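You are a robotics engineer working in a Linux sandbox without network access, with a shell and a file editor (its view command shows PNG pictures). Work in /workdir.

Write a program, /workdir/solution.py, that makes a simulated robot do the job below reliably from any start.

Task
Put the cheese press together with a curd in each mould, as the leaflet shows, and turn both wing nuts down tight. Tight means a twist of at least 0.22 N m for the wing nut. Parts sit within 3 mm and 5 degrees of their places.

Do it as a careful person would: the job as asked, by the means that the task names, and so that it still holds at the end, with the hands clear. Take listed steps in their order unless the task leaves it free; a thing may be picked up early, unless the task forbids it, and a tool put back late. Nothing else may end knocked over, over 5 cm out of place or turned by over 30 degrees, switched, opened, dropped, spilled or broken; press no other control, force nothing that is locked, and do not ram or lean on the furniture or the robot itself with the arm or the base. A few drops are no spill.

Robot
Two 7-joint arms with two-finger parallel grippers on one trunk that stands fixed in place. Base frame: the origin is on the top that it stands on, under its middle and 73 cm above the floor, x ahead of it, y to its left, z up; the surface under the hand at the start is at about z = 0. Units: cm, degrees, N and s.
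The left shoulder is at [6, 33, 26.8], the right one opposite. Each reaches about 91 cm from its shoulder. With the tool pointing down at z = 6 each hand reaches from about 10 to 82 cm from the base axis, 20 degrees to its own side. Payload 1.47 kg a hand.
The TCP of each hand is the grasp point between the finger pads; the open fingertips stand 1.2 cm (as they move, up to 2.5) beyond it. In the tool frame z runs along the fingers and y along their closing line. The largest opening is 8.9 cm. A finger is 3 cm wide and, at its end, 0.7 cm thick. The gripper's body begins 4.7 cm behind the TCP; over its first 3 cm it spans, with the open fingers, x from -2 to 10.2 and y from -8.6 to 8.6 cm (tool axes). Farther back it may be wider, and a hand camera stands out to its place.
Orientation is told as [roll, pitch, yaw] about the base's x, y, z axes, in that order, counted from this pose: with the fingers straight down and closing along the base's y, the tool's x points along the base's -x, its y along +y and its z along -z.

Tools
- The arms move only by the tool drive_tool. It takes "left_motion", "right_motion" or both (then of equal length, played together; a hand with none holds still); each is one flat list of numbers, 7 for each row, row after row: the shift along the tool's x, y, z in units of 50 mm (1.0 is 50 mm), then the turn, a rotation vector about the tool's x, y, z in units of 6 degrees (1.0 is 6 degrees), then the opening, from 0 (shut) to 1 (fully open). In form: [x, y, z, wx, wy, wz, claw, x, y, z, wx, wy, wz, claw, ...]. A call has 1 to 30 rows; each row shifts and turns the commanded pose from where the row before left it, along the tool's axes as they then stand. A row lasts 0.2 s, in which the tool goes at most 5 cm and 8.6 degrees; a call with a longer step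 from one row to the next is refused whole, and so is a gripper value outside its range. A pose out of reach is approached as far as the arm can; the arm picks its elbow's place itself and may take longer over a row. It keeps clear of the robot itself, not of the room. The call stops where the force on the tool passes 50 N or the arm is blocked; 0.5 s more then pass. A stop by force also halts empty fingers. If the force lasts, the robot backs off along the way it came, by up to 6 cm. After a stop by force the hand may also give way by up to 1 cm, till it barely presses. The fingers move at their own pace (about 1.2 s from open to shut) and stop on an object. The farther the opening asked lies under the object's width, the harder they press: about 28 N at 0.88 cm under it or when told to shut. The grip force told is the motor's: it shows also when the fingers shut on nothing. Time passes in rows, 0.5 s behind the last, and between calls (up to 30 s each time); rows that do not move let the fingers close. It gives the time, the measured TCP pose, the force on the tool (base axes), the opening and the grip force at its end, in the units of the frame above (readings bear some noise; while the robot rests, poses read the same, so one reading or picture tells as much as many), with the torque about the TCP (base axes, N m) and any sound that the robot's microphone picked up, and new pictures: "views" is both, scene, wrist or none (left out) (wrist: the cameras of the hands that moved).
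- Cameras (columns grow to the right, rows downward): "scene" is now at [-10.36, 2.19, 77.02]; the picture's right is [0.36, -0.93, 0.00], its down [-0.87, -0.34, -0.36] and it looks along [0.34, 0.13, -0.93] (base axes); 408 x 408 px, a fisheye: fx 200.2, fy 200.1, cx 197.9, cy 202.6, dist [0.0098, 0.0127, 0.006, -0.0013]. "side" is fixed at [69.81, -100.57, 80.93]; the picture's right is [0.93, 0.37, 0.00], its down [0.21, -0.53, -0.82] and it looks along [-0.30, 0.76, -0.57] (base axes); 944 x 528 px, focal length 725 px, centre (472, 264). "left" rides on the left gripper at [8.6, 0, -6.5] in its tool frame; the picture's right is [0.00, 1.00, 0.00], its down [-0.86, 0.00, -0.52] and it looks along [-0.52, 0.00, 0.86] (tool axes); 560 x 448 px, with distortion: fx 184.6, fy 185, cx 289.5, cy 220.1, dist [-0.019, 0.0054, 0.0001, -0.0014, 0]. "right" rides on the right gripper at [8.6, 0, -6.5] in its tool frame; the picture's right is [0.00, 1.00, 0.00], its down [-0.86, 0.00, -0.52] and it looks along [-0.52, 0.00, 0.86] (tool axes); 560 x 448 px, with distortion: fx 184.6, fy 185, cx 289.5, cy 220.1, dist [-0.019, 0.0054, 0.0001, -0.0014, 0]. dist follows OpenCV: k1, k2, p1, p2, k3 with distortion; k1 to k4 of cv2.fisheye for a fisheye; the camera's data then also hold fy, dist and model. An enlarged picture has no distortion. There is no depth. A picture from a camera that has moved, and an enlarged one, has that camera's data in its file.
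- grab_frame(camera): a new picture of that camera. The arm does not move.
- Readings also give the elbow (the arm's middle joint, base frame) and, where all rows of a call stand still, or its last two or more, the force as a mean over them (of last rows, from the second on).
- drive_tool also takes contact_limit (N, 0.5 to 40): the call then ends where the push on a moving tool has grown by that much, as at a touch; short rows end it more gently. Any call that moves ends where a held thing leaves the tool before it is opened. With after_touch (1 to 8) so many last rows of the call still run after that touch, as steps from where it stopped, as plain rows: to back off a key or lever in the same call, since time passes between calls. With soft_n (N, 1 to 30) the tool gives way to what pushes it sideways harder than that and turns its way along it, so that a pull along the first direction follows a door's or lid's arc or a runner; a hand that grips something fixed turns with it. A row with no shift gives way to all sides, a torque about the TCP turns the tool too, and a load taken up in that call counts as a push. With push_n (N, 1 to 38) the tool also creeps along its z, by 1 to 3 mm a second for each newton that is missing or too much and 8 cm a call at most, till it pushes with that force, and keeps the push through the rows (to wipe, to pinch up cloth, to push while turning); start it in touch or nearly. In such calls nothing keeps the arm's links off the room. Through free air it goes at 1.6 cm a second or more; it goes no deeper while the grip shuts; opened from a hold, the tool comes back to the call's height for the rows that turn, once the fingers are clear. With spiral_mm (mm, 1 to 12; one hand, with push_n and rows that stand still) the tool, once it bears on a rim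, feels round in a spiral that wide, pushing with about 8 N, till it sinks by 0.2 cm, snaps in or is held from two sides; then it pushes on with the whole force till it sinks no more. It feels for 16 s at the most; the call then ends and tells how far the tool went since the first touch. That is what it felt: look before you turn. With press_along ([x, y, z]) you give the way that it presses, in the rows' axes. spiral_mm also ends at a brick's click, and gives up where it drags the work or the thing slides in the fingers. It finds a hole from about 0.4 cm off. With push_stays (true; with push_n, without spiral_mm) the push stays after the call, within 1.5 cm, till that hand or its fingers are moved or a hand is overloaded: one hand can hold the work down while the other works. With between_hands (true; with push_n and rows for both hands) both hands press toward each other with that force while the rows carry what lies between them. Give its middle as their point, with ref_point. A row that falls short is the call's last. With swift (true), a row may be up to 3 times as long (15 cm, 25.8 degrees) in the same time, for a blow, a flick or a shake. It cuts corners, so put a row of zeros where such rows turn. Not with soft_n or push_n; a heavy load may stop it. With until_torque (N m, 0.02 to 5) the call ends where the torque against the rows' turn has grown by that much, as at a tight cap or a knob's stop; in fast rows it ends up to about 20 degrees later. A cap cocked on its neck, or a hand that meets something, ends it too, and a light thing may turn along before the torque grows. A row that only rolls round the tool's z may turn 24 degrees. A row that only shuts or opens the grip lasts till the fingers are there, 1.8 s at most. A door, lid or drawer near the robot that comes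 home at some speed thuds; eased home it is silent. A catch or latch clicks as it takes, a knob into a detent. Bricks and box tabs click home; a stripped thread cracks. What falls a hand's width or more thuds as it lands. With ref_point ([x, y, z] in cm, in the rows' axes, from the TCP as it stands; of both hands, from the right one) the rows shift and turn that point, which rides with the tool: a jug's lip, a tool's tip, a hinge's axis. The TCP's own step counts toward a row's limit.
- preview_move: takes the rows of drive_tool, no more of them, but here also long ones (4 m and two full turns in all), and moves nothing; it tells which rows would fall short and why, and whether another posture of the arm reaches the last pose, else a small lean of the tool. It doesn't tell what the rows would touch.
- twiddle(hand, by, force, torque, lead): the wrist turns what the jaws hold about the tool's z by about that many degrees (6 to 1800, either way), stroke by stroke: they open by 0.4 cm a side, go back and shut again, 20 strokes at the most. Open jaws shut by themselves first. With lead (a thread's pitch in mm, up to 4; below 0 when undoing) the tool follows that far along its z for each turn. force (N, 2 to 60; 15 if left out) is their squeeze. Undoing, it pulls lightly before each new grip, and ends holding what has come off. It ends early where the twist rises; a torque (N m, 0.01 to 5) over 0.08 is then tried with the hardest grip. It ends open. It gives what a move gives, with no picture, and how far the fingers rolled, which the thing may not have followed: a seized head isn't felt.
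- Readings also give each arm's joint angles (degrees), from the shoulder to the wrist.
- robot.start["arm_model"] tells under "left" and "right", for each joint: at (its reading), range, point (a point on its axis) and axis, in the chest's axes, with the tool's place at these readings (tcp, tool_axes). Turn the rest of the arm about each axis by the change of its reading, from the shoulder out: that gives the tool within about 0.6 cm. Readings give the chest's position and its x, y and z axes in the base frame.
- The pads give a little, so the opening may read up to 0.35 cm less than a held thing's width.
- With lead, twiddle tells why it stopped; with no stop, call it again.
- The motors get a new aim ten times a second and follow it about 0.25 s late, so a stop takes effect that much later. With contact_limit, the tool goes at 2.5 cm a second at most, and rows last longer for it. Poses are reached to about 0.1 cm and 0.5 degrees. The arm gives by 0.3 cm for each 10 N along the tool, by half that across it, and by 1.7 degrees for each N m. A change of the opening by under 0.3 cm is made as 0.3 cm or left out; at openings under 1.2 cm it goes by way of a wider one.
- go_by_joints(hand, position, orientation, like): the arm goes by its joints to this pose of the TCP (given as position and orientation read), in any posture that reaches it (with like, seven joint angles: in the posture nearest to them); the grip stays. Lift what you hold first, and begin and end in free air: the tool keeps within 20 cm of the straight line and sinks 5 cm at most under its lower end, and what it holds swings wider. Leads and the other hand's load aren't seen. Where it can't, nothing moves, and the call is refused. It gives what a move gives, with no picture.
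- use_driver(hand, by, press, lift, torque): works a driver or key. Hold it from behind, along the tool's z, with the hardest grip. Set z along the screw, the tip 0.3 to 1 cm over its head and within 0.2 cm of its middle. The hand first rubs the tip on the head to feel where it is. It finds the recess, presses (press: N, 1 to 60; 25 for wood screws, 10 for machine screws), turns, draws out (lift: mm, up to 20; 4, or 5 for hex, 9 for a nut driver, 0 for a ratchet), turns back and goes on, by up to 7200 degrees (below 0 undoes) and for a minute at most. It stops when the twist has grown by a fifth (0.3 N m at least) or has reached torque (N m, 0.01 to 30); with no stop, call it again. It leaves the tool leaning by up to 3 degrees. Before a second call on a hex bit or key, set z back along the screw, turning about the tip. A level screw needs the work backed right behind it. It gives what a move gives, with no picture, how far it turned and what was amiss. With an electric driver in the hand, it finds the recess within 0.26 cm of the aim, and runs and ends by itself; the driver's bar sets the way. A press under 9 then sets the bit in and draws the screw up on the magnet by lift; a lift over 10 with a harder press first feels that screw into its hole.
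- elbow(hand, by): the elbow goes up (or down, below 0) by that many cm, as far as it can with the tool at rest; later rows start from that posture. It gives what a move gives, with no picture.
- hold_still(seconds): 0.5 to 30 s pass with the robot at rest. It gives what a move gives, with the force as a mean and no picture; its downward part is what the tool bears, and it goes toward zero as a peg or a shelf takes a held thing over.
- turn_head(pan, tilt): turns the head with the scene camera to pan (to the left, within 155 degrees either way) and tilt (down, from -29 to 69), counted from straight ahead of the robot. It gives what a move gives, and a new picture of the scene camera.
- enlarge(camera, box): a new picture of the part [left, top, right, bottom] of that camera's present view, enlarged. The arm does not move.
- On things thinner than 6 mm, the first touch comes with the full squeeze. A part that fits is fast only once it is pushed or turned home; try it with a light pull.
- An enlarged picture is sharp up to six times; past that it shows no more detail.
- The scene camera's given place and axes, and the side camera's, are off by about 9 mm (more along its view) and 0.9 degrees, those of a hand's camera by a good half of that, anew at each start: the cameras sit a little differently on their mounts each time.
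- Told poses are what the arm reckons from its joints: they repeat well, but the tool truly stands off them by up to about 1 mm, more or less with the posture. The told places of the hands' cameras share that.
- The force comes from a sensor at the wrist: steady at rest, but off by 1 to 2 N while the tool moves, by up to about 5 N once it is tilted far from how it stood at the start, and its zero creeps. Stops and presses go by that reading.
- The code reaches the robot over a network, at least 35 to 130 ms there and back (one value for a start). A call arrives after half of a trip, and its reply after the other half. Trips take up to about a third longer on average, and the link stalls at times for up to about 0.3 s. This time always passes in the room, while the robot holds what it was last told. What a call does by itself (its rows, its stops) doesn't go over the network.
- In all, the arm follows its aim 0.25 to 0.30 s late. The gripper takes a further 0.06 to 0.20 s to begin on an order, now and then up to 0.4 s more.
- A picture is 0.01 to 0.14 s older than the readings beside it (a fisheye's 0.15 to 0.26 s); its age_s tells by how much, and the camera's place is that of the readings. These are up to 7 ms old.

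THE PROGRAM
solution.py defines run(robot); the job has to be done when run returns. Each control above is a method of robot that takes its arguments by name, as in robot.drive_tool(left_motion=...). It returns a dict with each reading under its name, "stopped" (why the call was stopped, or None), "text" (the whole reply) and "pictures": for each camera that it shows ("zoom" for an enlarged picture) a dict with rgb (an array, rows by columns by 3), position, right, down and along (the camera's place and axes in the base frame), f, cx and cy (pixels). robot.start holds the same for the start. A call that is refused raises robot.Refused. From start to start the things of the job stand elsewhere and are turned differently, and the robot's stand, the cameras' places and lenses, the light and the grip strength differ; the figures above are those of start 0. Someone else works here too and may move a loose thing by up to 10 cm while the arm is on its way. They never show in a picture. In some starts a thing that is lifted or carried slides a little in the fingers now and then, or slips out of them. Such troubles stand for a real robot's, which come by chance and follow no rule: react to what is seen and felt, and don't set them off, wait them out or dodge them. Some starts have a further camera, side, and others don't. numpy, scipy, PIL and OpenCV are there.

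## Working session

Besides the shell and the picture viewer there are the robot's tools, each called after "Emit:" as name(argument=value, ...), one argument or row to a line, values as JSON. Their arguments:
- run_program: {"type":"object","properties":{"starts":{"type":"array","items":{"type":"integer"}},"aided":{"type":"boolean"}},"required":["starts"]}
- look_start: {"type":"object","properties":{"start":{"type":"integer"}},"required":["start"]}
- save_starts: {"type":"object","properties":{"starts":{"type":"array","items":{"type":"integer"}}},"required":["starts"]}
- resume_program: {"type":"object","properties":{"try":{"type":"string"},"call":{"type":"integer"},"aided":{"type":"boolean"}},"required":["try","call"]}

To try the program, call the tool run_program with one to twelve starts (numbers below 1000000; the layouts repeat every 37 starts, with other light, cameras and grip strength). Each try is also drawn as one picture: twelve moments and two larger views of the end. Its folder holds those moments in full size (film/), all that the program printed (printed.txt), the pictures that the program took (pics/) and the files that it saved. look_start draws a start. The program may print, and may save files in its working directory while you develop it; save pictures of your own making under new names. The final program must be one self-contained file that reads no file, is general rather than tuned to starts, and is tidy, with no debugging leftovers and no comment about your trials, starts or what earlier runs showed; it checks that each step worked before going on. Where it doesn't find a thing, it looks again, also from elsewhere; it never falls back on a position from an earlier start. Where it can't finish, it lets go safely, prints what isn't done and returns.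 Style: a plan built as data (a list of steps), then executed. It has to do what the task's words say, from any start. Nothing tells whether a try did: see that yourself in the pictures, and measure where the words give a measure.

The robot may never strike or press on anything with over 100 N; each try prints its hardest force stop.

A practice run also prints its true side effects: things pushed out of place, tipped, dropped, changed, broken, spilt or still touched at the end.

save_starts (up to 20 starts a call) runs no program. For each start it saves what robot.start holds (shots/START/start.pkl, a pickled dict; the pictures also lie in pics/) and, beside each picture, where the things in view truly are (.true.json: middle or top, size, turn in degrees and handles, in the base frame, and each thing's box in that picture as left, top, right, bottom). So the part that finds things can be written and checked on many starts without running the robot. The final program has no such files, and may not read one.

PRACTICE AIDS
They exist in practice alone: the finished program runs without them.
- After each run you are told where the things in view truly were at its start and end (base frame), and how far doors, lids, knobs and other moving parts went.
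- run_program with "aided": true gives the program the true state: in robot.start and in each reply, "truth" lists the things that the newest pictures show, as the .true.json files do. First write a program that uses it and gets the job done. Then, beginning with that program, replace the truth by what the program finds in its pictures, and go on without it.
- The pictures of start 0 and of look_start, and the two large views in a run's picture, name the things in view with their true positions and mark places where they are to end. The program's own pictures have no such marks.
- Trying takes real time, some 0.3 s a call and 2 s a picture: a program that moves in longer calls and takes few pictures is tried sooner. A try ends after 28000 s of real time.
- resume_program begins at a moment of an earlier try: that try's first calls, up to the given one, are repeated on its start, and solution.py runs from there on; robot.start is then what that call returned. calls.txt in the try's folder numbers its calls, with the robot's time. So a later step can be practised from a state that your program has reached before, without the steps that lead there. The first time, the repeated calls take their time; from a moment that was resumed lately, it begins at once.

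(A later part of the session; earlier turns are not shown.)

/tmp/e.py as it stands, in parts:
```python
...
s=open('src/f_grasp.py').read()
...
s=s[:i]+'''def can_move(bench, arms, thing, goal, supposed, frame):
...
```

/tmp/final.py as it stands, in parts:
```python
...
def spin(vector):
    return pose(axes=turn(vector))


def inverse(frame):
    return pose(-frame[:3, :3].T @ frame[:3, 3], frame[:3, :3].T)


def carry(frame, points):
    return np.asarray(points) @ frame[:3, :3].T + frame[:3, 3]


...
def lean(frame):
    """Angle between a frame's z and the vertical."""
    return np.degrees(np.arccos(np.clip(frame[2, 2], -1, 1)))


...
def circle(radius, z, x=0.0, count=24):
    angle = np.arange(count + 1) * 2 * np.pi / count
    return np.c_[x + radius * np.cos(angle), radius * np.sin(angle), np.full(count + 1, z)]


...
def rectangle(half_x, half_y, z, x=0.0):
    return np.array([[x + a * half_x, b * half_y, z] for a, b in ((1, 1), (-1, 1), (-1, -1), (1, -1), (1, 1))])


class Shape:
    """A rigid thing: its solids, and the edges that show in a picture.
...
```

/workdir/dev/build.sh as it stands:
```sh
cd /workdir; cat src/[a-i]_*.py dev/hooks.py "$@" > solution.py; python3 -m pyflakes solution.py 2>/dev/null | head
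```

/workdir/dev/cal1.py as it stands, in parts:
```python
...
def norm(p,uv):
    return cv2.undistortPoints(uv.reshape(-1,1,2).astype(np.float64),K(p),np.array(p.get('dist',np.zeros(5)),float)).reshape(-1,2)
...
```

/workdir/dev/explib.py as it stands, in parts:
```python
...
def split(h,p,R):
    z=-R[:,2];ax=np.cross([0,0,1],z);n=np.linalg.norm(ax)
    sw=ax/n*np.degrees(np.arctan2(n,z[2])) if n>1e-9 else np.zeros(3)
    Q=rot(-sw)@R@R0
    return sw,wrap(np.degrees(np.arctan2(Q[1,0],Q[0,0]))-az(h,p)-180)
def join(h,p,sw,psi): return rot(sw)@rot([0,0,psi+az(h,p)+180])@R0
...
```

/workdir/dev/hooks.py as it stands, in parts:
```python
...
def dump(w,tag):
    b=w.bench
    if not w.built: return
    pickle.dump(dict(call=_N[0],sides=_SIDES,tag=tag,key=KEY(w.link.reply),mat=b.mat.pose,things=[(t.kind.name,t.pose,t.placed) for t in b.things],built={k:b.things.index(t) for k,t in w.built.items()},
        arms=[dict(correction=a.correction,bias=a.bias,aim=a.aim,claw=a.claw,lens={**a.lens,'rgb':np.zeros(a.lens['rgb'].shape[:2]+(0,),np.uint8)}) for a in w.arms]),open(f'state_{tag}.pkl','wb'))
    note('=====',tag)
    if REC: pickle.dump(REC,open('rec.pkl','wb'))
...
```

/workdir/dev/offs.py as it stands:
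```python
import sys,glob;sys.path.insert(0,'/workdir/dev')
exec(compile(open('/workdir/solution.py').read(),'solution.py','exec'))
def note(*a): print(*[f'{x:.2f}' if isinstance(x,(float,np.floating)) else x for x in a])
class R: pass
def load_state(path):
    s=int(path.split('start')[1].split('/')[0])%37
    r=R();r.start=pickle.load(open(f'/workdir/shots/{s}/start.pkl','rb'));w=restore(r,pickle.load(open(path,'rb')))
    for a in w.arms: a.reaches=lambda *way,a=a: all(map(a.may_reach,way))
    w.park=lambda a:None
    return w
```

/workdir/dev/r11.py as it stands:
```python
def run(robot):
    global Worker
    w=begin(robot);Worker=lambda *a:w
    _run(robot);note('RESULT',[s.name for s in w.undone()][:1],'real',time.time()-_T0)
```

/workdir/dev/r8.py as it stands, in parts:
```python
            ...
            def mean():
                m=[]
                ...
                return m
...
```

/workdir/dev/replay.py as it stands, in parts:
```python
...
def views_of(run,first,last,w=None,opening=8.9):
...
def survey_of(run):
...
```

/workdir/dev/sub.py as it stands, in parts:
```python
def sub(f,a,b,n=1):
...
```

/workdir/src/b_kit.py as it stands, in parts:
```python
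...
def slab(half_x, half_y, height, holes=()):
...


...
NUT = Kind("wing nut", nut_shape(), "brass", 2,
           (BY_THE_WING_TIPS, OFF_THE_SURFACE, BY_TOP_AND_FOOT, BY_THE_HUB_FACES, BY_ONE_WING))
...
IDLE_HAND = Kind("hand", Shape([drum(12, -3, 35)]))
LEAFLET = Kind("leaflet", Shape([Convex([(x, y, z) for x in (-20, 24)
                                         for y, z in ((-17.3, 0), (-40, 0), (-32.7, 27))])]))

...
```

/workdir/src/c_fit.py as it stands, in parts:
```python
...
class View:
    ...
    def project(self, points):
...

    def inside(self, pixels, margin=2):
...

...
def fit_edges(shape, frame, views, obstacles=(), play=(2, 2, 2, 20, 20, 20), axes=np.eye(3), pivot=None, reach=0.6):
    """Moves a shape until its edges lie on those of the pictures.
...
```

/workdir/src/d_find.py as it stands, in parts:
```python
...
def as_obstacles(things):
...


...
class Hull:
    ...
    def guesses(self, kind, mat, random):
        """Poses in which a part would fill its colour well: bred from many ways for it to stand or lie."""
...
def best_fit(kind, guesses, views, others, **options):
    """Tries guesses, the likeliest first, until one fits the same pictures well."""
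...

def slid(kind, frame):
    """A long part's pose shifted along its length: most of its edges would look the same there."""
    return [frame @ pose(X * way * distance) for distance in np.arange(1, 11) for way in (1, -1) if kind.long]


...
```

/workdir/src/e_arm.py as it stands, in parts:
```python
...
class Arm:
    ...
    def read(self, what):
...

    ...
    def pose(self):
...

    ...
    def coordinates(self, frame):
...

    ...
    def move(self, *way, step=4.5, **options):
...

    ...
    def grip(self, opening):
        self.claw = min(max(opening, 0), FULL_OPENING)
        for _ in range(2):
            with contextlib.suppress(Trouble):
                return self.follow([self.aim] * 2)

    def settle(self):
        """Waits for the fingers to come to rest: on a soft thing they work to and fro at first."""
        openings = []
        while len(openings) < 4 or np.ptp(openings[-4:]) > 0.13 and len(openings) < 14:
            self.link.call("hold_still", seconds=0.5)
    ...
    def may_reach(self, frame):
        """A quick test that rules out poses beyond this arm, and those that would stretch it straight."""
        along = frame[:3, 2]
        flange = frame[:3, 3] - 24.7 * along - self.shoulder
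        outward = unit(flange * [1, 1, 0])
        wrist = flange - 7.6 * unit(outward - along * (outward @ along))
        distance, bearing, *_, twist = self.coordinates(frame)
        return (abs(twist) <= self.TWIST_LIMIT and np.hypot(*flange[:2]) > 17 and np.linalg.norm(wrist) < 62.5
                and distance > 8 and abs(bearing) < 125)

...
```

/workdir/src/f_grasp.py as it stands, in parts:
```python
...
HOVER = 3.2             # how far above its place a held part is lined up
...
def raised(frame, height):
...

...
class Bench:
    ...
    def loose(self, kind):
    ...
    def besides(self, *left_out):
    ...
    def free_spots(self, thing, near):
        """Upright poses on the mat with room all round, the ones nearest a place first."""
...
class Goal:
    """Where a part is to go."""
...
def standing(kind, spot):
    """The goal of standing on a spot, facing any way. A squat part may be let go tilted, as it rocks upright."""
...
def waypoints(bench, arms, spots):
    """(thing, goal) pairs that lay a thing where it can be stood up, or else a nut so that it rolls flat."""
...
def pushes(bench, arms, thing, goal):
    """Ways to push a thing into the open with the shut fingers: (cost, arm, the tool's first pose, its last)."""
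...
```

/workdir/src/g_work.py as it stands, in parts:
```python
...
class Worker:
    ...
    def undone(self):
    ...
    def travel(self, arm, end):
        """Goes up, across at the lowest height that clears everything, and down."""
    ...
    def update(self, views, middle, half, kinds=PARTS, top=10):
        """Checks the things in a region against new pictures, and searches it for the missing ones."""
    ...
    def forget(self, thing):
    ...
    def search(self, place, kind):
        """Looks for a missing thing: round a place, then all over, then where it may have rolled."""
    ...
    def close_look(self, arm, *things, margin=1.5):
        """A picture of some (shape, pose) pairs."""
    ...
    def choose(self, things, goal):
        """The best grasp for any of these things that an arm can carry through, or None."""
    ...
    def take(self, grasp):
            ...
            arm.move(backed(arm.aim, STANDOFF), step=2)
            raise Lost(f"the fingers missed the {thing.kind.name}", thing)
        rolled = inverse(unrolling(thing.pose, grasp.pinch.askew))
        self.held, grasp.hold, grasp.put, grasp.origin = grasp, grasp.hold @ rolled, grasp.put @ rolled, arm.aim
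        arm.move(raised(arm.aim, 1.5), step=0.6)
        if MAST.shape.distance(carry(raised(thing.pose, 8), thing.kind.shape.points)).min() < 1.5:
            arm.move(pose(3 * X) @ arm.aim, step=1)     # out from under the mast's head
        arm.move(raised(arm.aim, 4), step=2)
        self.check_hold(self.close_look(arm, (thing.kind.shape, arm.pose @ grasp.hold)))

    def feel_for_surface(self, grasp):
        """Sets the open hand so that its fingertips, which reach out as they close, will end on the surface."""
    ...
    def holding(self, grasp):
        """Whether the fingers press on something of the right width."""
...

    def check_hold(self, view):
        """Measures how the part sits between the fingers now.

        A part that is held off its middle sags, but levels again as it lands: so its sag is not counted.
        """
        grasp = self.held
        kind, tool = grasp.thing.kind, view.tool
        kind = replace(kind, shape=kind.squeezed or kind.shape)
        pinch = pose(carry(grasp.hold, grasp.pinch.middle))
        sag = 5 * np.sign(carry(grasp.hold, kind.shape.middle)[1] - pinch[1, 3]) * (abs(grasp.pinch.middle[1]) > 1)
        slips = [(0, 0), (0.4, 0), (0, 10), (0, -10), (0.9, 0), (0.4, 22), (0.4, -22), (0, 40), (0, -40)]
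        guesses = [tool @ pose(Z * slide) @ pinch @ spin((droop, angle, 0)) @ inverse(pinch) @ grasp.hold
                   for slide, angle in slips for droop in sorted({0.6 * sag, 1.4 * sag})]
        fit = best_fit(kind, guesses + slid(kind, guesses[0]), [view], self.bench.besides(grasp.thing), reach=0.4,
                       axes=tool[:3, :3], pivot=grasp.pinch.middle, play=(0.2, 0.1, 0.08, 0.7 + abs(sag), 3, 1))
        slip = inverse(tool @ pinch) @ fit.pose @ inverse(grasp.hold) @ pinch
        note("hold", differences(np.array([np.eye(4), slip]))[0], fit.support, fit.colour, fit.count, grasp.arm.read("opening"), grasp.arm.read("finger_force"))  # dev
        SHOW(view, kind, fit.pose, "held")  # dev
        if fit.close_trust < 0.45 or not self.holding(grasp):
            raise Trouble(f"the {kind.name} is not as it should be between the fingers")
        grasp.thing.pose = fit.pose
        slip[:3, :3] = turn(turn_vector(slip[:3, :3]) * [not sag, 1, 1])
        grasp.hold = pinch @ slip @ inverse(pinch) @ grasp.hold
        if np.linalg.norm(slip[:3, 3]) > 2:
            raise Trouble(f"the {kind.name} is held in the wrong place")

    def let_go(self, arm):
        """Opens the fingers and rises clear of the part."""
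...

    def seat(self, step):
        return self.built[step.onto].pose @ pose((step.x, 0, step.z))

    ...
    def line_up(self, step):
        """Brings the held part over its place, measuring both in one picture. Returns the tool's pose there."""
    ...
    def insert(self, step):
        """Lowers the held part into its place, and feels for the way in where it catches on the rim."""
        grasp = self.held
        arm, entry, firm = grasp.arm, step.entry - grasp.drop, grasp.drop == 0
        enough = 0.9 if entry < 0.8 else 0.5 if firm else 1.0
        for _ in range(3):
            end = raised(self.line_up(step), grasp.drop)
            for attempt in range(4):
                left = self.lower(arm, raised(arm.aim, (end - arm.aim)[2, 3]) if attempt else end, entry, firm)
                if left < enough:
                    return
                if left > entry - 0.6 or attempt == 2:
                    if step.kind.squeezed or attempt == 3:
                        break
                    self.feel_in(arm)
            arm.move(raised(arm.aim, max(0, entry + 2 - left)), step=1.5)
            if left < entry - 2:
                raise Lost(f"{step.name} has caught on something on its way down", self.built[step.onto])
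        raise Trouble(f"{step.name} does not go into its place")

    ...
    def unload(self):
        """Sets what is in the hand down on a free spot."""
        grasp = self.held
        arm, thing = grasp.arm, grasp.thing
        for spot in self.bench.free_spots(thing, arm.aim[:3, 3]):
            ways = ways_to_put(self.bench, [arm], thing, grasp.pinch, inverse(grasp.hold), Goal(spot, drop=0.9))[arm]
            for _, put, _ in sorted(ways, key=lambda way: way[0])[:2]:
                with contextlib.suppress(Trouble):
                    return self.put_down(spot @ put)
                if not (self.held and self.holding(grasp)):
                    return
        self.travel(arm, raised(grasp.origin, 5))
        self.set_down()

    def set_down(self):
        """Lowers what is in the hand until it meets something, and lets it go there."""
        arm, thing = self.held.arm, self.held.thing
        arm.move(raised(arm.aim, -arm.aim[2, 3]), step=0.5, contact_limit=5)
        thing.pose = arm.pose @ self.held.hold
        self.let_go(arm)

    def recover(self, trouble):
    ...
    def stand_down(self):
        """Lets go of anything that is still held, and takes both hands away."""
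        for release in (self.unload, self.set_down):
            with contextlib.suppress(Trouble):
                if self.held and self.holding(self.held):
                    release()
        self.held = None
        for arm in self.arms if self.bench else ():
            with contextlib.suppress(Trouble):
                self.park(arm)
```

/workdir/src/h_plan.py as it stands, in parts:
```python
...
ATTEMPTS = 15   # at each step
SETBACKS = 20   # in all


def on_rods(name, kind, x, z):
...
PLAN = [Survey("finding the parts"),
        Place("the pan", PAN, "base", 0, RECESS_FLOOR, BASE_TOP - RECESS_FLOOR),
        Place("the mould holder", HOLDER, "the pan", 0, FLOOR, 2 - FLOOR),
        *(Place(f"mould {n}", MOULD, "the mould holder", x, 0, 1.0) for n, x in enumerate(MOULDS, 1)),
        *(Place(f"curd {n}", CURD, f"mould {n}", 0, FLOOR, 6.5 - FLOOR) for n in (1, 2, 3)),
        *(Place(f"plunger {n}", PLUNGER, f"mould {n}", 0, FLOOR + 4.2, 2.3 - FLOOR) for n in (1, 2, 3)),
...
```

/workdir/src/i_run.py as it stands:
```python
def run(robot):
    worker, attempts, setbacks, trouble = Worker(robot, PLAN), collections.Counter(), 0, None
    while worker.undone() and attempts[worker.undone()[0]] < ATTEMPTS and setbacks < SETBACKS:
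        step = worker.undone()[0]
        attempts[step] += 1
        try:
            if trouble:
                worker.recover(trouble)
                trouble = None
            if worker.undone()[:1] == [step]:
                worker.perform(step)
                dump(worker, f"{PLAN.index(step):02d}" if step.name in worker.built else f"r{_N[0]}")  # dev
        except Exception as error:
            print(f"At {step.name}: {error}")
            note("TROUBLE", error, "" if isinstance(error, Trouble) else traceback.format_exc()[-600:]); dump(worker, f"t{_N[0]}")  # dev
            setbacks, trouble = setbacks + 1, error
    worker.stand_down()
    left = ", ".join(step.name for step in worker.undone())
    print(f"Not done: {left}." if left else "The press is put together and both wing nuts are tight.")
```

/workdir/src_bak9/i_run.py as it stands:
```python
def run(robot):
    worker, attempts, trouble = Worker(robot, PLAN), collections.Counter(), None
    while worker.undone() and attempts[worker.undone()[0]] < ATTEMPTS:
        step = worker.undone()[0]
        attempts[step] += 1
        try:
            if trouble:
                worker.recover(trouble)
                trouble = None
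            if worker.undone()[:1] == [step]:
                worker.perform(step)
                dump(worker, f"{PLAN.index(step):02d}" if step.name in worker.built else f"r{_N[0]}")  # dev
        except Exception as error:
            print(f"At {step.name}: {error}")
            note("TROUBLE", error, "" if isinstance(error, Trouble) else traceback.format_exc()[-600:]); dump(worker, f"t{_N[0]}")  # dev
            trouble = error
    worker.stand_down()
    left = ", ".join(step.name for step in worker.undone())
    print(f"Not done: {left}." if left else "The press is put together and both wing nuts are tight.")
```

View /tmp/m.jpg

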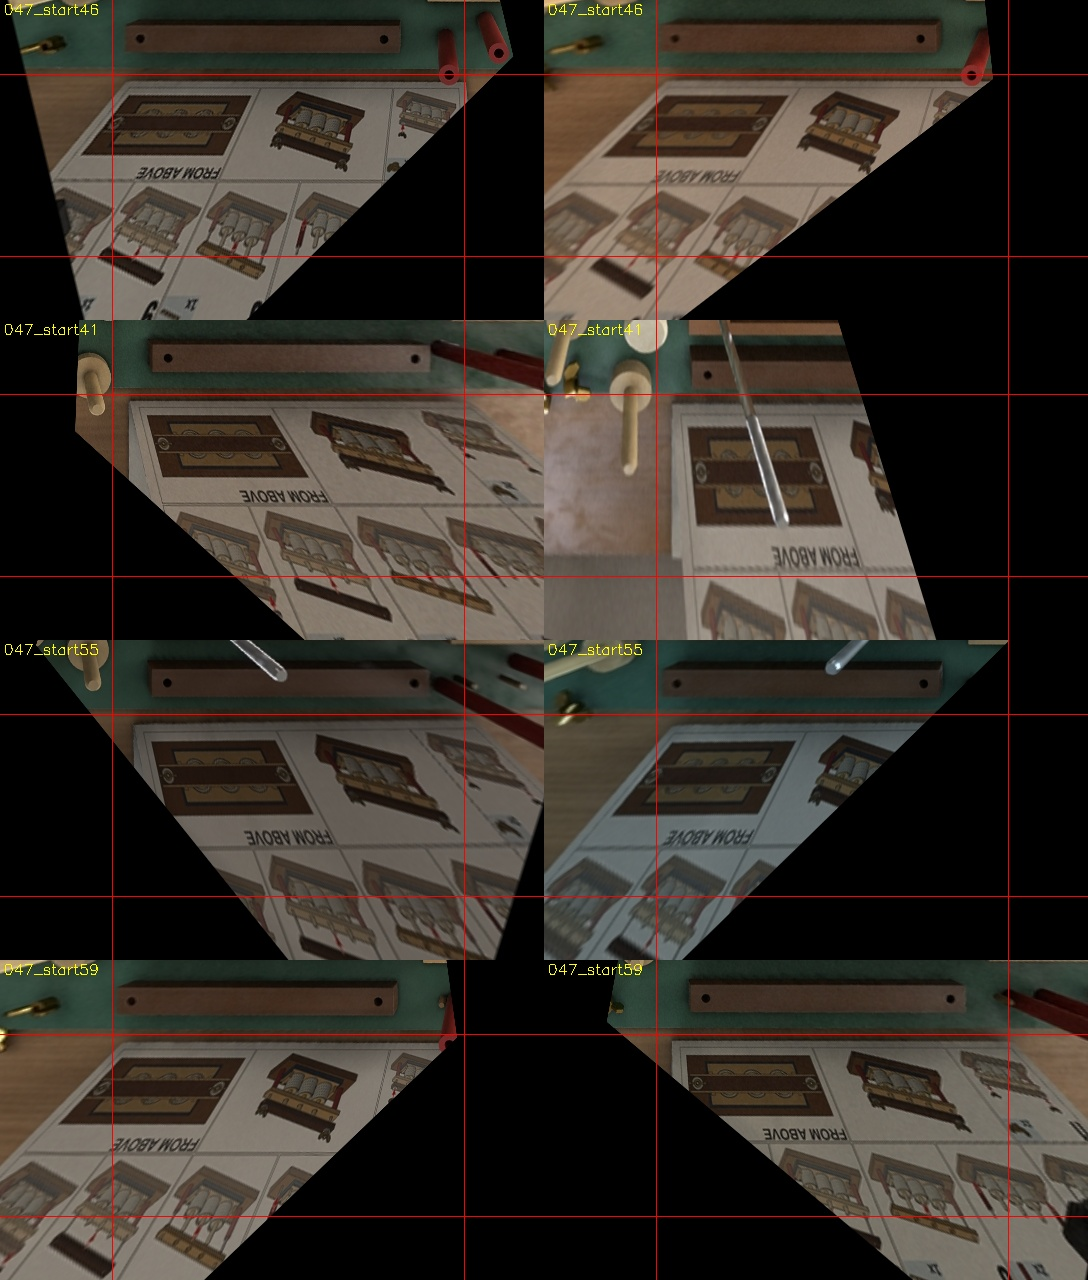

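```bash
cd /workdir && cat > tmp/leaf2.py <<'EOF'
exec(open('/workdir/dev/replay.py').read())
sheet=Shape([slab(21,14.85,0.05)],[rectangle(21,14.85,0.05)],step=1.0)
for run in sys.argv[1:]:
    w,V=survey_of(run)
    mat=w.bench.mat.pose
    best=None
    for z in (0,.4,.8):
      for tilt in (56,60,64):
        g=mat@pose((3,-18,z))@spin(X*-tilt)@pose((0,-14.85,0))
        f=fit_edges(sheet,g,V,as_obstacles(w.bench.things),reach=1.2)
        if best is None or f.support>best.support: best=f
    print(run,round(best.support,2),best.count,carry(inverse(mat)@best.pose,rectangle(21,14.85,0.05)[:4]).round(2).tolist())
    Vs=sorted(V,key=lambda v:-v.inside(v.project(carry(best.pose,sheet.points))[0]).mean())[:4]
    ims=[]
    for v in Vs:
        im=v.rgb[...,::-1].copy()
        for u in v.project(carry(best.pose,sheet.points))[0]: cv2.circle(im,tuple(np.round(u).astype(int).clip(-999,999).tolist()),1,(255,0,255),-1)
        ims.append(im)
cv2.imwrite('/tmp/m.jpg',np.vstack([np.hstack(ims[:2]),np.hstack(ims[2:])]))
EOF
python3 tmp/leaf2.py 047_start41 047_start55 047_start59 047_start48 047_start53 047_start46
```

```text
047_start41 0.91 615 [[23.99, -17.82, 0.49], [-18.01, -17.71, 0.53], [-18.03, -32.62, 26.21], [23.97, -32.73, 26.18]]
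047_start55 0.83 531 [[24.53, -17.56, 0.5], [-17.46, -18.32, 0.35], [-17.3, -32.78, 26.29], [24.69, -32.02, 26.45]]
047_start59 0.81 638 [[23.89, -17.81, 0.54], [-18.11, -17.86, 0.47], [-18.13, -32.47, 26.34], [23.87, -32.41, 26.4]]
047_start48 0.81 590 [[24.04, -17.79, 0.49], [-17.96, -17.8, 0.43], [-17.99, -32.65, 26.15], [24.01, -32.65, 26.2]]
047_start53 0.86 577 [[24.04, -17.8, 0.47], [-17.96, -17.86, 0.35], [-18.01, -32.6, 26.14], [23.99, -32.54, 26.25]]
047_start46 0.81 612 [[24.04, -17.81, 0.5], [-17.96, -17.87, 0.36], [-18.03, -32.7, 26.09], [23.97, -32.64, 26.23]]
```

View /tmp/m.jpg

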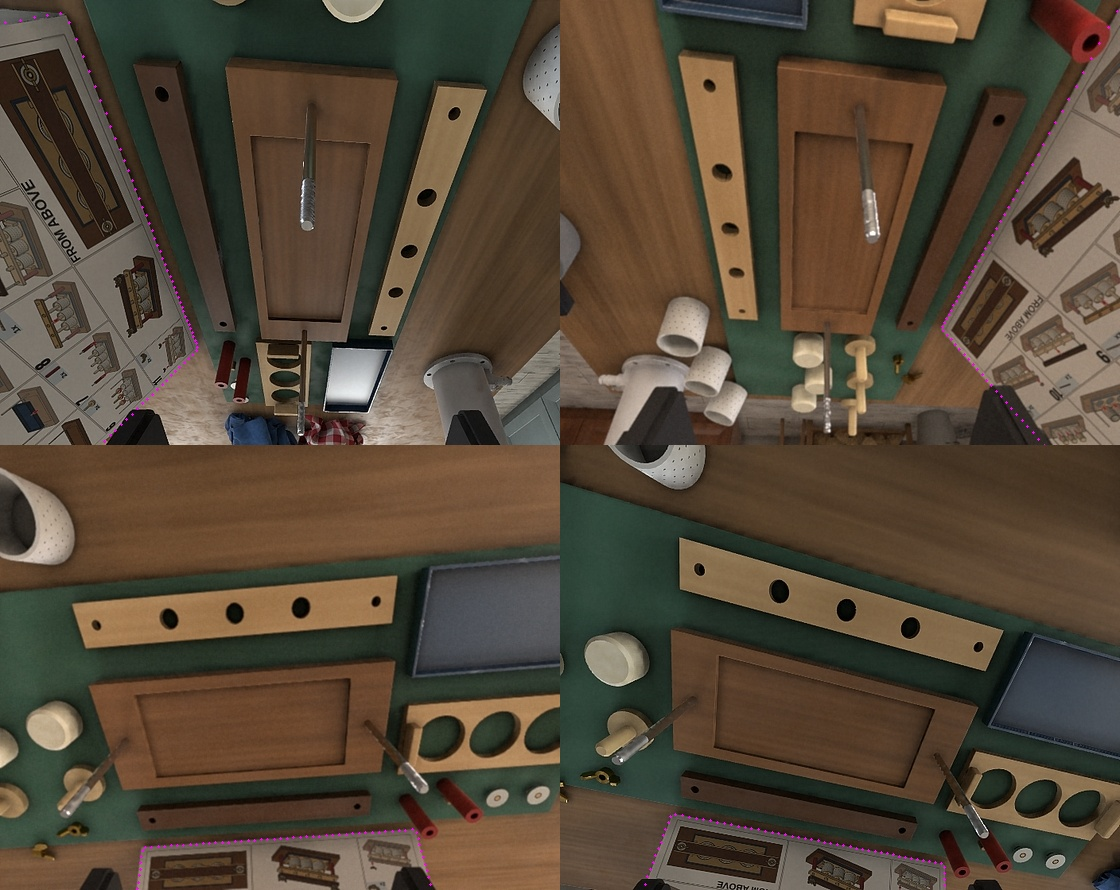

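```bash
cd /workdir && cat dev/sub.py && python3 - <<'EOF'
exec(open('dev/sub.py').read())
sub('b_kit.py','''[(x, y, z) for x in (-20, 24)
                                         for y, z in ((-17.3, 0), (-40, 0), (-32.7, 27))]''','''[(x, y, z) for x in (-18.1, 24.1)
                                         for y, z in ((-17.5, 0), (-40, 0), (-32.7, 26.5))]''')
EOF
bash dev/build.sh dev/r11.py; cat > tmp/a46.py <<'EOF'
exec(open('/workdir/dev/replay.py').read())
run='047_start46'
w=load_state(f'/workdir/runs/{run}/state_t679.pkl')
for t in w.bench.loose(NUT): w.forget(t)
V=views_of(run,680,698,w)
print(len(V))
w.update(V,np.array([44,-26,3]),(24,24),top=24)
for t in w.bench.loose(NUT): w.forget(t)
V=views_of(run,699,777,w)
w.update(V,w.bench.mat.pose[:3,3]-4*X,(38,64),top=14)
pickle.dump([t.pose for t in w.bench.loose(NUT)],open('/tmp/nut46.pkl','wb'))
for t in w.bench.loose(NUT):
    print(t.pose)
    step=[s for s in w.undone()][0]
    goal = Goal(w.seat(step), step.entry + HOVER, step.kind.drop, 3, final=True)
    print('direct',w.choose([t],goal))
    spots=[(t,s) for s in w.bench.free_spots(t,(goal.pose[:3,3]+3*t.middle)/4)]
    for th,g in itertools.chain(((t,standing(NUT,s)) for _,s in spots),waypoints(w.bench,w.arms,spots)):
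        print('move',g.pose[:3,3],lean(g.pose),w.choose([t],g) is not None)
    print('pushes',[(round(c,1),a.name,s[:3,3],e[:3,3]) for c,a,s,e in sorted(pushes(w.bench,w.arms,t,goal),key=lambda x:x[0])[:3]])
EOF
python3 tmp/a46.py 2>&1 | cut -c1-250
```

```text
def sub(f,a,b,n=1):
    f='/workdir/src/'+f if '/' not in f else f
    s=open(f).read();assert s.count(a)>=1,(f,a);open(f,'w').write(s.replace(a,b,n))
4
  base [-0.04  0.03 -0.01  0.   -0.   -0.08] 0.90 468
  recheck washer True 0.95 0.81 63
  seat wing nut 2 0.00 0.50 0
  detect wing nut (0.85 n215 [ 55 -15   1] 90) (0.52 n231 [ 53 -15   0] 69) (0.47 n297 [ 54 -16   1] 107) (0.43 n247 [ 54 -16   1] 58)
things [('wing nut', [54.9, -14.4, 0.9], 90)]
  base [ 0.03  0.03 -0.   -0.   -0.   -0.08] 0.91 1013
  recheck press bar True 0.79 0.96 697
  recheck wing nut True 0.84 1.00 356
  recheck washer True 0.95 0.94 95
  recheck washer True 0.93 0.80 153
  seat wing nut 2 0.36 0.26 202
  detect wing nut (0.82 n356 [ 55 -15   1] 90) (0.81 n354 [ 55 -15   1] 89) (0.51 n420 [ 54 -16   1] 82) (0.49 n475 [ 53 -15   0] 64)
things [('wing nut', [54.9, -14.3, 0.9], 90)]
[[ -0.9   -0.2   -0.39  55.36]
 [ -0.38  -0.08   0.92 -15.37]
 [ -0.22   0.98  -0.     0.86]
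 [  0.     0.     0.     1.  ]]
direct None
move [ 46.41 -26.04   1.  ] 3.1566541514064386e-05 False
move [ 38.91 -24.04   1.  ] 3.1566541514064386e-05 False
move [ 31.41 -24.05   1.  ] 3.1566541514064386e-05 False
move [ 47.07 -25.1    1.86] 89.99999999999999 False
move [ 47.34 -26.69   1.86] 89.99999999999999 False
move [ 46.22 -24.91   1.86] 89.99999999999999 False
move [ 46.6  -27.16   1.86] 89.99999999999999 False
move [ 39.47 -23.05   1.86] 89.99999999999999 False
move [ 39.9  -24.61   1.86] 89.99999999999999 False
move [ 38.61 -22.94   1.86] 89.99999999999999 False
move [ 39.21 -25.14   1.86] 89.99999999999999 False
move [ 31.9  -23.02   1.86] 89.99999999999999 False
move [ 32.44 -24.54   1.86] 89.99999999999999 False
move [ 31.03 -22.97   1.86] 89.99999999999999 False
move [ 31.79 -25.12   1.86] 89.99999999999999 False
pushes []
```

```bash
cd /workdir && cat > tmp/slips.py <<'EOF'
import glob,re,collections
tot=collections.Counter()
for f in sorted(glob.glob('runs/0[3-4]*/out.txt')):
    L=open(f,errors='ignore').read().split('\n');g=None;ev=[];n=0
    if any('resume' in l for l in L[:3]): continue
    for l in L:
        m=re.search(r'grasp (left|right) ([a-z ]+?) [\d.]+ \[.*?\] \[.*?\] \[(.*?)\] ([\d.]+)',l)
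        if m: g=(m[2],m[4]);n+=1
        if 'gripped' in l and g: tot[g[0],g[1] if g[0]=='wing nut' else '']+=1
        if 'stop stopped' in l and 'left the tool' in l: ev.append('OUT %s %s r%s'%(*g,re.search(r'row (\d+)',l)[1]))
        m=re.search(r'hold \[(.*?)\]',l)
        if m:
            v=list(map(float,m[1].split()))
            if max(map(abs,v[:3]))>.33 or max(map(abs,v[3:]))>9: ev.append('slide %s %s'%(g[0],[round(x,1) for x in v if abs(x)>.3]))
    if ev: print(f.split('/')[1],n,'; '.join(ev)[:330])
print(tot)
EOF
python3 tmp/slips.py
```

```text
032_start13 20 OUT curd 6.50 r1; OUT curd 6.50 r1; OUT curd 6.50 r1; OUT curd 6.50 r1; OUT curd 6.50 r2; OUT washer 4.60 r1
032_start20 23 OUT wing nut 6.40 r15; OUT wing nut 6.40 r6
032_start27 14 OUT curd 6.50 r1; OUT curd 6.50 r1; OUT curd 6.50 r1; OUT curd 6.50 r1; OUT curd 6.50 r1
032_start30 25 OUT curd 6.50 r3; OUT curd 6.50 r1; OUT curd 6.50 r1; OUT curd 6.50 r2; OUT curd 6.50 r1; OUT washer 4.60 r1
032_start4 23 OUT curd 6.50 r3; OUT guide bar 5.80 r3
032_start8 24 OUT curd 6.50 r3
034_start12 31 OUT curd 6.50 r1; OUT curd 6.50 r1; OUT wing nut 4.08 r8
034_start13 31 OUT curd 6.50 r1
034_start16 28 OUT wing nut 6.40 r8; OUT wing nut 6.40 r1; OUT wing nut 6.40 r8
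034_start17 16 OUT curd 6.50 r1; OUT curd 6.50 r1
034_start27 21 OUT curd 6.50 r1
034_start4 26 OUT mould 7.60 r1; OUT wing nut 6.40 r8
034_start6 16 OUT curd 6.50 r1
034_start9 21 OUT curd 6.50 r1
038_start13 24 OUT curd 6.50 r1; OUT curd 6.50 r1; OUT wing nut 6.40 r11; OUT wing nut 6.40 r11
038_start17 24 OUT curd 6.50 r1; OUT curd 6.50 r1; OUT wing nut 6.40 r12
038_start18 22 OUT curd 6.50 r1; OUT curd 6.50 r1; OUT wing nut 6.40 r11; OUT wing nut 6.40 r12
038_start19 23 OUT mould holder 8.90 r2; slide mould holder [40.6]; slide spacer [0.4, -2.7]; OUT wing nut 6.40 r11; OUT wing nut 6.40 r12
038_start21 22 OUT wing nut 6.40 r1; OUT wing nut 6.40 r1
038_start23 23 OUT wing nut 6.40 r11
038_start24 15 OUT curd 6.50 r1
038_start25 21 OUT curd 6.50 r1
038_start26 21 OUT curd 6.50 r1; OUT curd 6.50 r1; OUT wing nut 6.40 r12
038_start29 14 slide mould [1.1]; slide mould [0.7, -0.8]
042_start15 25 slide pan [0.4, -4.3, 0.4]; OUT wing nut 6.40 r11
042_start19 34 OUT mould holder 8.90 r10; slide mould [0.6, -1.0]; OUT washer 4.60 r3; slide washer [-0.4]; OUT wing nut 6.40 r12
042_start21 23 OUT wing nut 6.40 r12
042_start24 26 OUT wing nut 6.40 r12
042_start28 24 OUT wing nut 6.40 r12; slide wing nut [19.4]
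042_start29 24 slide mould holder [0.4, -0.3]; slide press bar [0.3, -0.5]
042_start32 26 OUT pan 2.10 r7; slide curd [0.5, 0.8]; OUT wing nut 6.40 r11
042_start33 21 slide mould holder [0.4, 1.4]; OUT wing nut 6.40 r12
042_start34 12 OUT pan 2.10 r3; OUT pan 2.10 r3; OUT pan 2.10 r5
042_start35 25 OUT wing nut 6.40 r11; OUT wing nut 6.40 r12
042_start36 24 slide mould holder [0.6]; OUT curd 6.50 r3; OUT curd 6.50 r1; OUT wing nut 6.40 r12
042_start6 24 OUT curd 6.50 r4; OUT wing nut 6.40 r12
043_start34 2 slide mould holder [0.4, -0.6, 0.5]
044_start37 23 slide pan [-4.2, 40.2, -0.7]; OUT pan 2.10 r1; slide mould [1.0]; slide mould [0.4, -1.1]; slide plunger [0.4, 1.4]; OUT wing nut 6.40 r11; OUT wing nut 6.40 r12
044_start38 21 OUT wing nut 6.40 r11; OUT wing nut 6.40 r11
044_start39 22 OUT wing nut 6.40 r12
044_start40 21 OUT wing nut 6.40 r11
044_start44 22 OUT curd 6.50 r1; OUT curd 6.50 r1; OUT wing nut 6.40 r12
044_start45 22 OUT wing nut 6.40 r12; OUT wing nut 6.40 r12
044_start47 25 slide mould [0.7, -0.5]; slide curd [0.5]; OUT wing nut 6.40 r11; OUT wing nut 6.40 r12
044_start56 21 OUT wing nut 6.40 r11
044_start57 23 OUT wing nut 6.40 r11; OUT wing nut 6.40 r11
044_start67 22 OUT wing nut 6.40 r11
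044_start68 23 OUT curd 6.50 r1; OUT wing nut 6.40 r12; OUT wing nut 6.40 r11
044_start71 24 slide curd [0.4]; OUT curd 6.50 r1
047_start41 22 slide plunger [0.4, -0.4, 0.5]; OUT wing nut 6.40 r11; OUT wing nut 6.40 r12
047_start42 22 OUT curd 6.50 r1; OUT wing nut 6.40 r12
047_start46 21 slide mould holder [0.4]; OUT curd 6.50 r1; OUT wing nut 6.40 r10
047_start48 23 OUT curd 6.50 r1; OUT curd 6.50 r1; OUT curd 6.50 r1; OUT wing nut 6.40 r12; OUT wing nut 6.40 r12
047_start49 27 slide mould [-46.3]; OUT mould 7.60 r1; OUT curd 6.50 r1; OUT curd 6.50 r1; OUT curd 6.50 r3; OUT curd 6.50 r1; OUT wing nut 6.40 r11; OUT wing nut 6.40 r3; OUT wing nut 6.40 r12
047_start50 23 OUT wing nut 6.40 r12; OUT wing nut 6.40 r11
047_start51 24 OUT wing nut 6.40 r12
047_start53 22 slide plunger [0.3, 0.6]
047_start55 19 slide press bar [0.9, -0.9]; OUT press bar 5.00 r2
047_start59 25 OUT wing nut 6.40 r3; OUT wing nut 6.40 r12
Counter({('wing nut', '6.40'): 224, ('curd', ''): 222, ('mould', ''): 214, ('plunger', ''): 200, ('spacer', ''): 130, ('washer', ''): 119, ('pan', ''): 83, ('mould holder', ''): 81, ('guide bar', ''): 68, ('press bar', ''): 59, ('wing nut', '4.08'): 22, ('wing nut', '3.03'): 6, ('wing nut', '2.10'): 1, ('wing nut', '1.30'): 1, ('wing nut', '2.23'): 1})
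```

```bash
cd /workdir && python3 - <<'EOF'
exec(open('dev/sub.py').read())
# 54: the way straight up is open even if the hand stands just past a planning limit
sub('e_arm.py','''        distance, bearing, *_, twist = self.coordinates(frame)
        return (abs(twist)''','''        if np.abs(frame - self.aim)[:2].max() < 1e-6:       # straight up from where the hand is
            return np.linalg.norm(wrist) < 63.5
        distance, bearing, *_, twist = self.coordinates(frame)
        return (abs(twist)''')
sub('g_work.py','''        self.travel(arm, raised(grasp.origin, 5))
        self.set_down()

    def set_down(self):
        """Lowers what is in the hand until it meets something, and lets it go there."""
        arm, thing = self.held.arm, self.held.thing
        arm.move(raised(arm.aim, -arm.aim[2, 3]), step=0.5, contact_limit=5)
        thing.pose = arm.pose @ self.held.hold
        self.let_go(arm)
''','''        with contextlib.suppress(Trouble):
            self.travel(arm, raised(grasp.origin, 5))
        if self.holding(grasp):
            arm.move(raised(arm.aim, -arm.aim[2, 3]), step=0.5, contact_limit=5)
            thing.pose = arm.pose @ grasp.hold
            self.let_go(arm)
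''')
sub('g_work.py','''"""Sets what is in the hand down on a free spot."""''','''"""Sets what is in the hand down on a free spot, or else where it was taken."""''')
sub('g_work.py','''        for release in (self.unload, self.set_down):
            with contextlib.suppress(Trouble):
                if self.held and self.holding(self.held):
                    release()
''','''        with contextlib.suppress(Trouble):
            if self.held and self.holding(self.held):
                self.unload()
''')
# 55: lengthwise guesses only right after taking, and only clear ones
sub('g_work.py','''        self.check_hold(self.close_look(arm, (thing.kind.shape, arm.pose @ grasp.hold)))

    def feel_for''','''        self.check_hold(self.close_look(arm, (thing.kind.shape, arm.pose @ grasp.hold)), just_taken=True)

    def feel_for''')
sub('g_work.py','def check_hold(self, view):','def check_hold(self, view, just_taken=False):')
sub('g_work.py','''        fit = best_fit(kind, guesses + slid(kind, guesses[0]), [view], self.bench.besides(grasp.thing), reach=0.4,
''','''        guesses += slid(kind, guesses[0], least=2) * just_taken
        fit = best_fit(kind, guesses, [view], self.bench.besides(grasp.thing), reach=0.4,
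''')
sub('d_find.py','def slid(kind, frame):','def slid(kind, frame, least=1):')
sub('d_find.py','np.arange(1, 11) for way','np.arange(least, 11) for way')
sub('g_work.py','''            end = raised(self.line_up(step), grasp.drop)
            for attempt''','''            end, hanging = raised(self.line_up(step), grasp.drop), arm.read("force")[2]
            for attempt''')
sub('g_work.py','''            arm.move(raised(arm.aim, max(0, entry + 2 - left)), step=1.5)
''','''            if not self.draw_out(arm, max(0, entry + 2 - left), hanging):
                return      # it is jammed by the way it is held, and should drop in once it is let go
''')
sub('g_work.py','''    def seat(self, step):''','''    def draw_out(self, arm, height, hanging):
        """Lifts the held part again, unless it pulls harder than when it hung free. Returns whether it came."""
        start = arm.aim
        for share in (0.1, 1):
            if (arm.read("force")[2] < hanging - 4
                    or arm.move(raised(start, share * height), step=0.5, contact_limit=5)):
                arm.move(raised(start, -0.2), step=0.3, contact_limit=12)
                return False
        return True

    def seat(self, step):''')
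# one and the same trouble is not tried for ever
sub('h_plan.py','''SETBACKS = 20   # in all
''','''SETBACKS = 20   # in all
REPEATS = 6     # of one and the same setback
''')
sub('i_run.py','''    worker, attempts, setbacks, trouble = Worker(robot, PLAN), collections.Counter(), 0, None
    while worker.undone() and attempts[worker.undone()[0]] < ATTEMPTS and setbacks < SETBACKS:
        step = worker.undone()[0]
''','''    worker, attempts, setbacks, trouble = Worker(robot, PLAN), collections.Counter(), [], None
    while worker.undone():
        step = worker.undone()[0]
        if attempts[step] == ATTEMPTS or len(setbacks) == SETBACKS or REPEATS in map(setbacks.count, setbacks):
            break
''')
sub('i_run.py','''            print(f"At {step.name}: {error}")
''','''            trouble = error
            setbacks.append(f"At {step.name}: {error}")
            print(setbacks[-1])
''')
sub('i_run.py','''            setbacks, trouble = setbacks + 1, error
''','')
EOF
cat src/i_run.py; sed -n 95,192p src/a_geometry.py
```

```text
def run(robot):
    worker, attempts, setbacks, trouble = Worker(robot, PLAN), collections.Counter(), [], None
    while worker.undone():
        step = worker.undone()[0]
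        if attempts[step] == ATTEMPTS or len(setbacks) == SETBACKS or REPEATS in map(setbacks.count, setbacks):
            break
        attempts[step] += 1
        try:
            if trouble:
                worker.recover(trouble)
                trouble = None
            if worker.undone()[:1] == [step]:
                worker.perform(step)
                dump(worker, f"{PLAN.index(step):02d}" if step.name in worker.built else f"r{_N[0]}")  # dev
        except Exception as error:
            trouble = error
            setbacks.append(f"At {step.name}: {error}")
            print(setbacks[-1])
            note("TROUBLE", error, "" if isinstance(error, Trouble) else traceback.format_exc()[-600:]); dump(worker, f"t{_N[0]}")  # dev
    worker.stand_down()
    left = ", ".join(step.name for step in worker.undone())
    print(f"Not done: {left}." if left else "The press is put together and both wing nuts are tight.")
        gap = (points @ self.normals + self.offsets).max(-1)
        for hole in self.holes:
            gap = np.maximum(gap, -hole.distance(points))
        return gap

    def span(self, points, rays, grow):
        """How far along each ray it enters and leaves the hull."""
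        height = points @ self.normals + self.offsets - grow
        slope = rays @ self.normals
        slope[np.abs(slope) < 1e-9] = 1e-9
        crossing = -height / slope
        return (np.maximum(np.where(slope < 0, crossing, -1e9).max(1), 0),
                np.minimum(np.where(slope > 0, crossing, 1e9).min(1), 1))

    def hides(self, points, eye, grow):
        rays = eye - points
        enter, leave = self.span(points, rays, grow)
        hidden = leave > enter
        for hole in self.holes:
            hole_enter, hole_leave = hole.span(points, rays, -grow)
            hidden &= (hole_enter > enter) | (hole_leave < leave)
        return hidden


def box(xs, ys, zs, holes=()):
    return Convex(list(itertools.product(xs, ys, zs)), holes)


def circle(radius, z, x=0.0, count=24):
    angle = np.arange(count + 1) * 2 * np.pi / count
    return np.c_[x + radius * np.cos(angle), radius * np.sin(angle), np.full(count + 1, z)]


def drum(radius, low, high, x=0.0, holes=()):
    return Convex(np.r_[circle(radius, low, x), circle(radius, high, x)], holes)


def rectangle(half_x, half_y, z, x=0.0):
    return np.array([[x + a * half_x, b * half_y, z] for a, b in ((1, 1), (-1, 1), (-1, -1), (1, -1), (1, 1))])


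class Shape:
    """A rigid thing: its solids, and the edges that show in a picture.

    paths are polylines, rings are (radius, z, x) and walls are upright cylinders (radius, low, high, x).
    """

    def __init__(self, solids, paths=(), rings=(), walls=(), step=0.5):
        self.solids, self.step = solids, step
        points, tangents, radii = [np.zeros((0, 3))], [np.zeros((0, 3))], []

        def add_line(start, end, radius):
            count = max(1, round(np.linalg.norm(end - start) / step))
            points.append(start + np.outer((np.arange(count) + 0.5) / count, end - start))
            tangents.append(np.tile(unit(end - start), (count, 1)))
            radii.extend([radius] * count)

        for path in paths:
            for start, end in zip(path, path[1:]):
                add_line(start, end, 0)
        for radius, z, x in rings:
            ring = circle(radius, z, x, max(16, round(2 * np.pi * radius / step)))[:-1]
            points.append(ring)
            tangents.append(unit(np.cross(Z, ring - x * X)))
            radii.extend([0] * len(ring))
        for radius, low, high, x in walls:
            for side in (-1, 1):
                add_line(np.array([x, 0, low]), np.array([x, 0, high]), side * radius)
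        self.points, self.tangents, self.radii = np.vstack(points), np.vstack(tangents), np.array(radii)
        self.corners = np.vstack([solid.corners for solid in solids])
        self.middle = (self.corners.min(0) + self.corners.max(0)) / 2
        self.reach = np.linalg.norm(self.corners - self.middle, axis=1).max()

    def outline(self, eye):
        """The edge points, with those of the walls put on their silhouettes as seen from eye."""
        toward = (eye - self.points) * [1, 1, 0]
        share = np.clip(self.radii / np.maximum(np.linalg.norm(toward, axis=1), 1e-6), -1, 1)[:, None]
        toward = unit(toward)
        return self.points + self.radii[:, None] * (share * toward + np.sqrt(1 - share ** 2) * np.cross(Z, toward))

    def distance(self, points):
        return np.min([solid.distance(points) for solid in self.solids], axis=0)

    def hides(self, points, eye, grow):
        return np.any([solid.hides(points, eye, grow) for solid in self.solids], axis=0)

    def layer(self, inner, outer, count):
        """Points that lie between two distances from the surface."""
        low, high = self.corners.min(0) - outer, self.corners.max(0) + outer
        points = np.random.default_rng(0).uniform(low, high, (60000, 3))
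        gap = np.concatenate([self.distance(batch) for batch in np.split(points, 30)])
        return points[(gap > inner) & (gap < outer)][:count]

    def probes(self):
        """A few points within the shape, a few just outside it, and a few on its edges."""
        edges = self.points[self.radii == 0]
        return self.layer(-1.0, -0.03, 90), self.layer(0.5, 1.1, 90), edges[::max(1, len(edges) // 50)]
```

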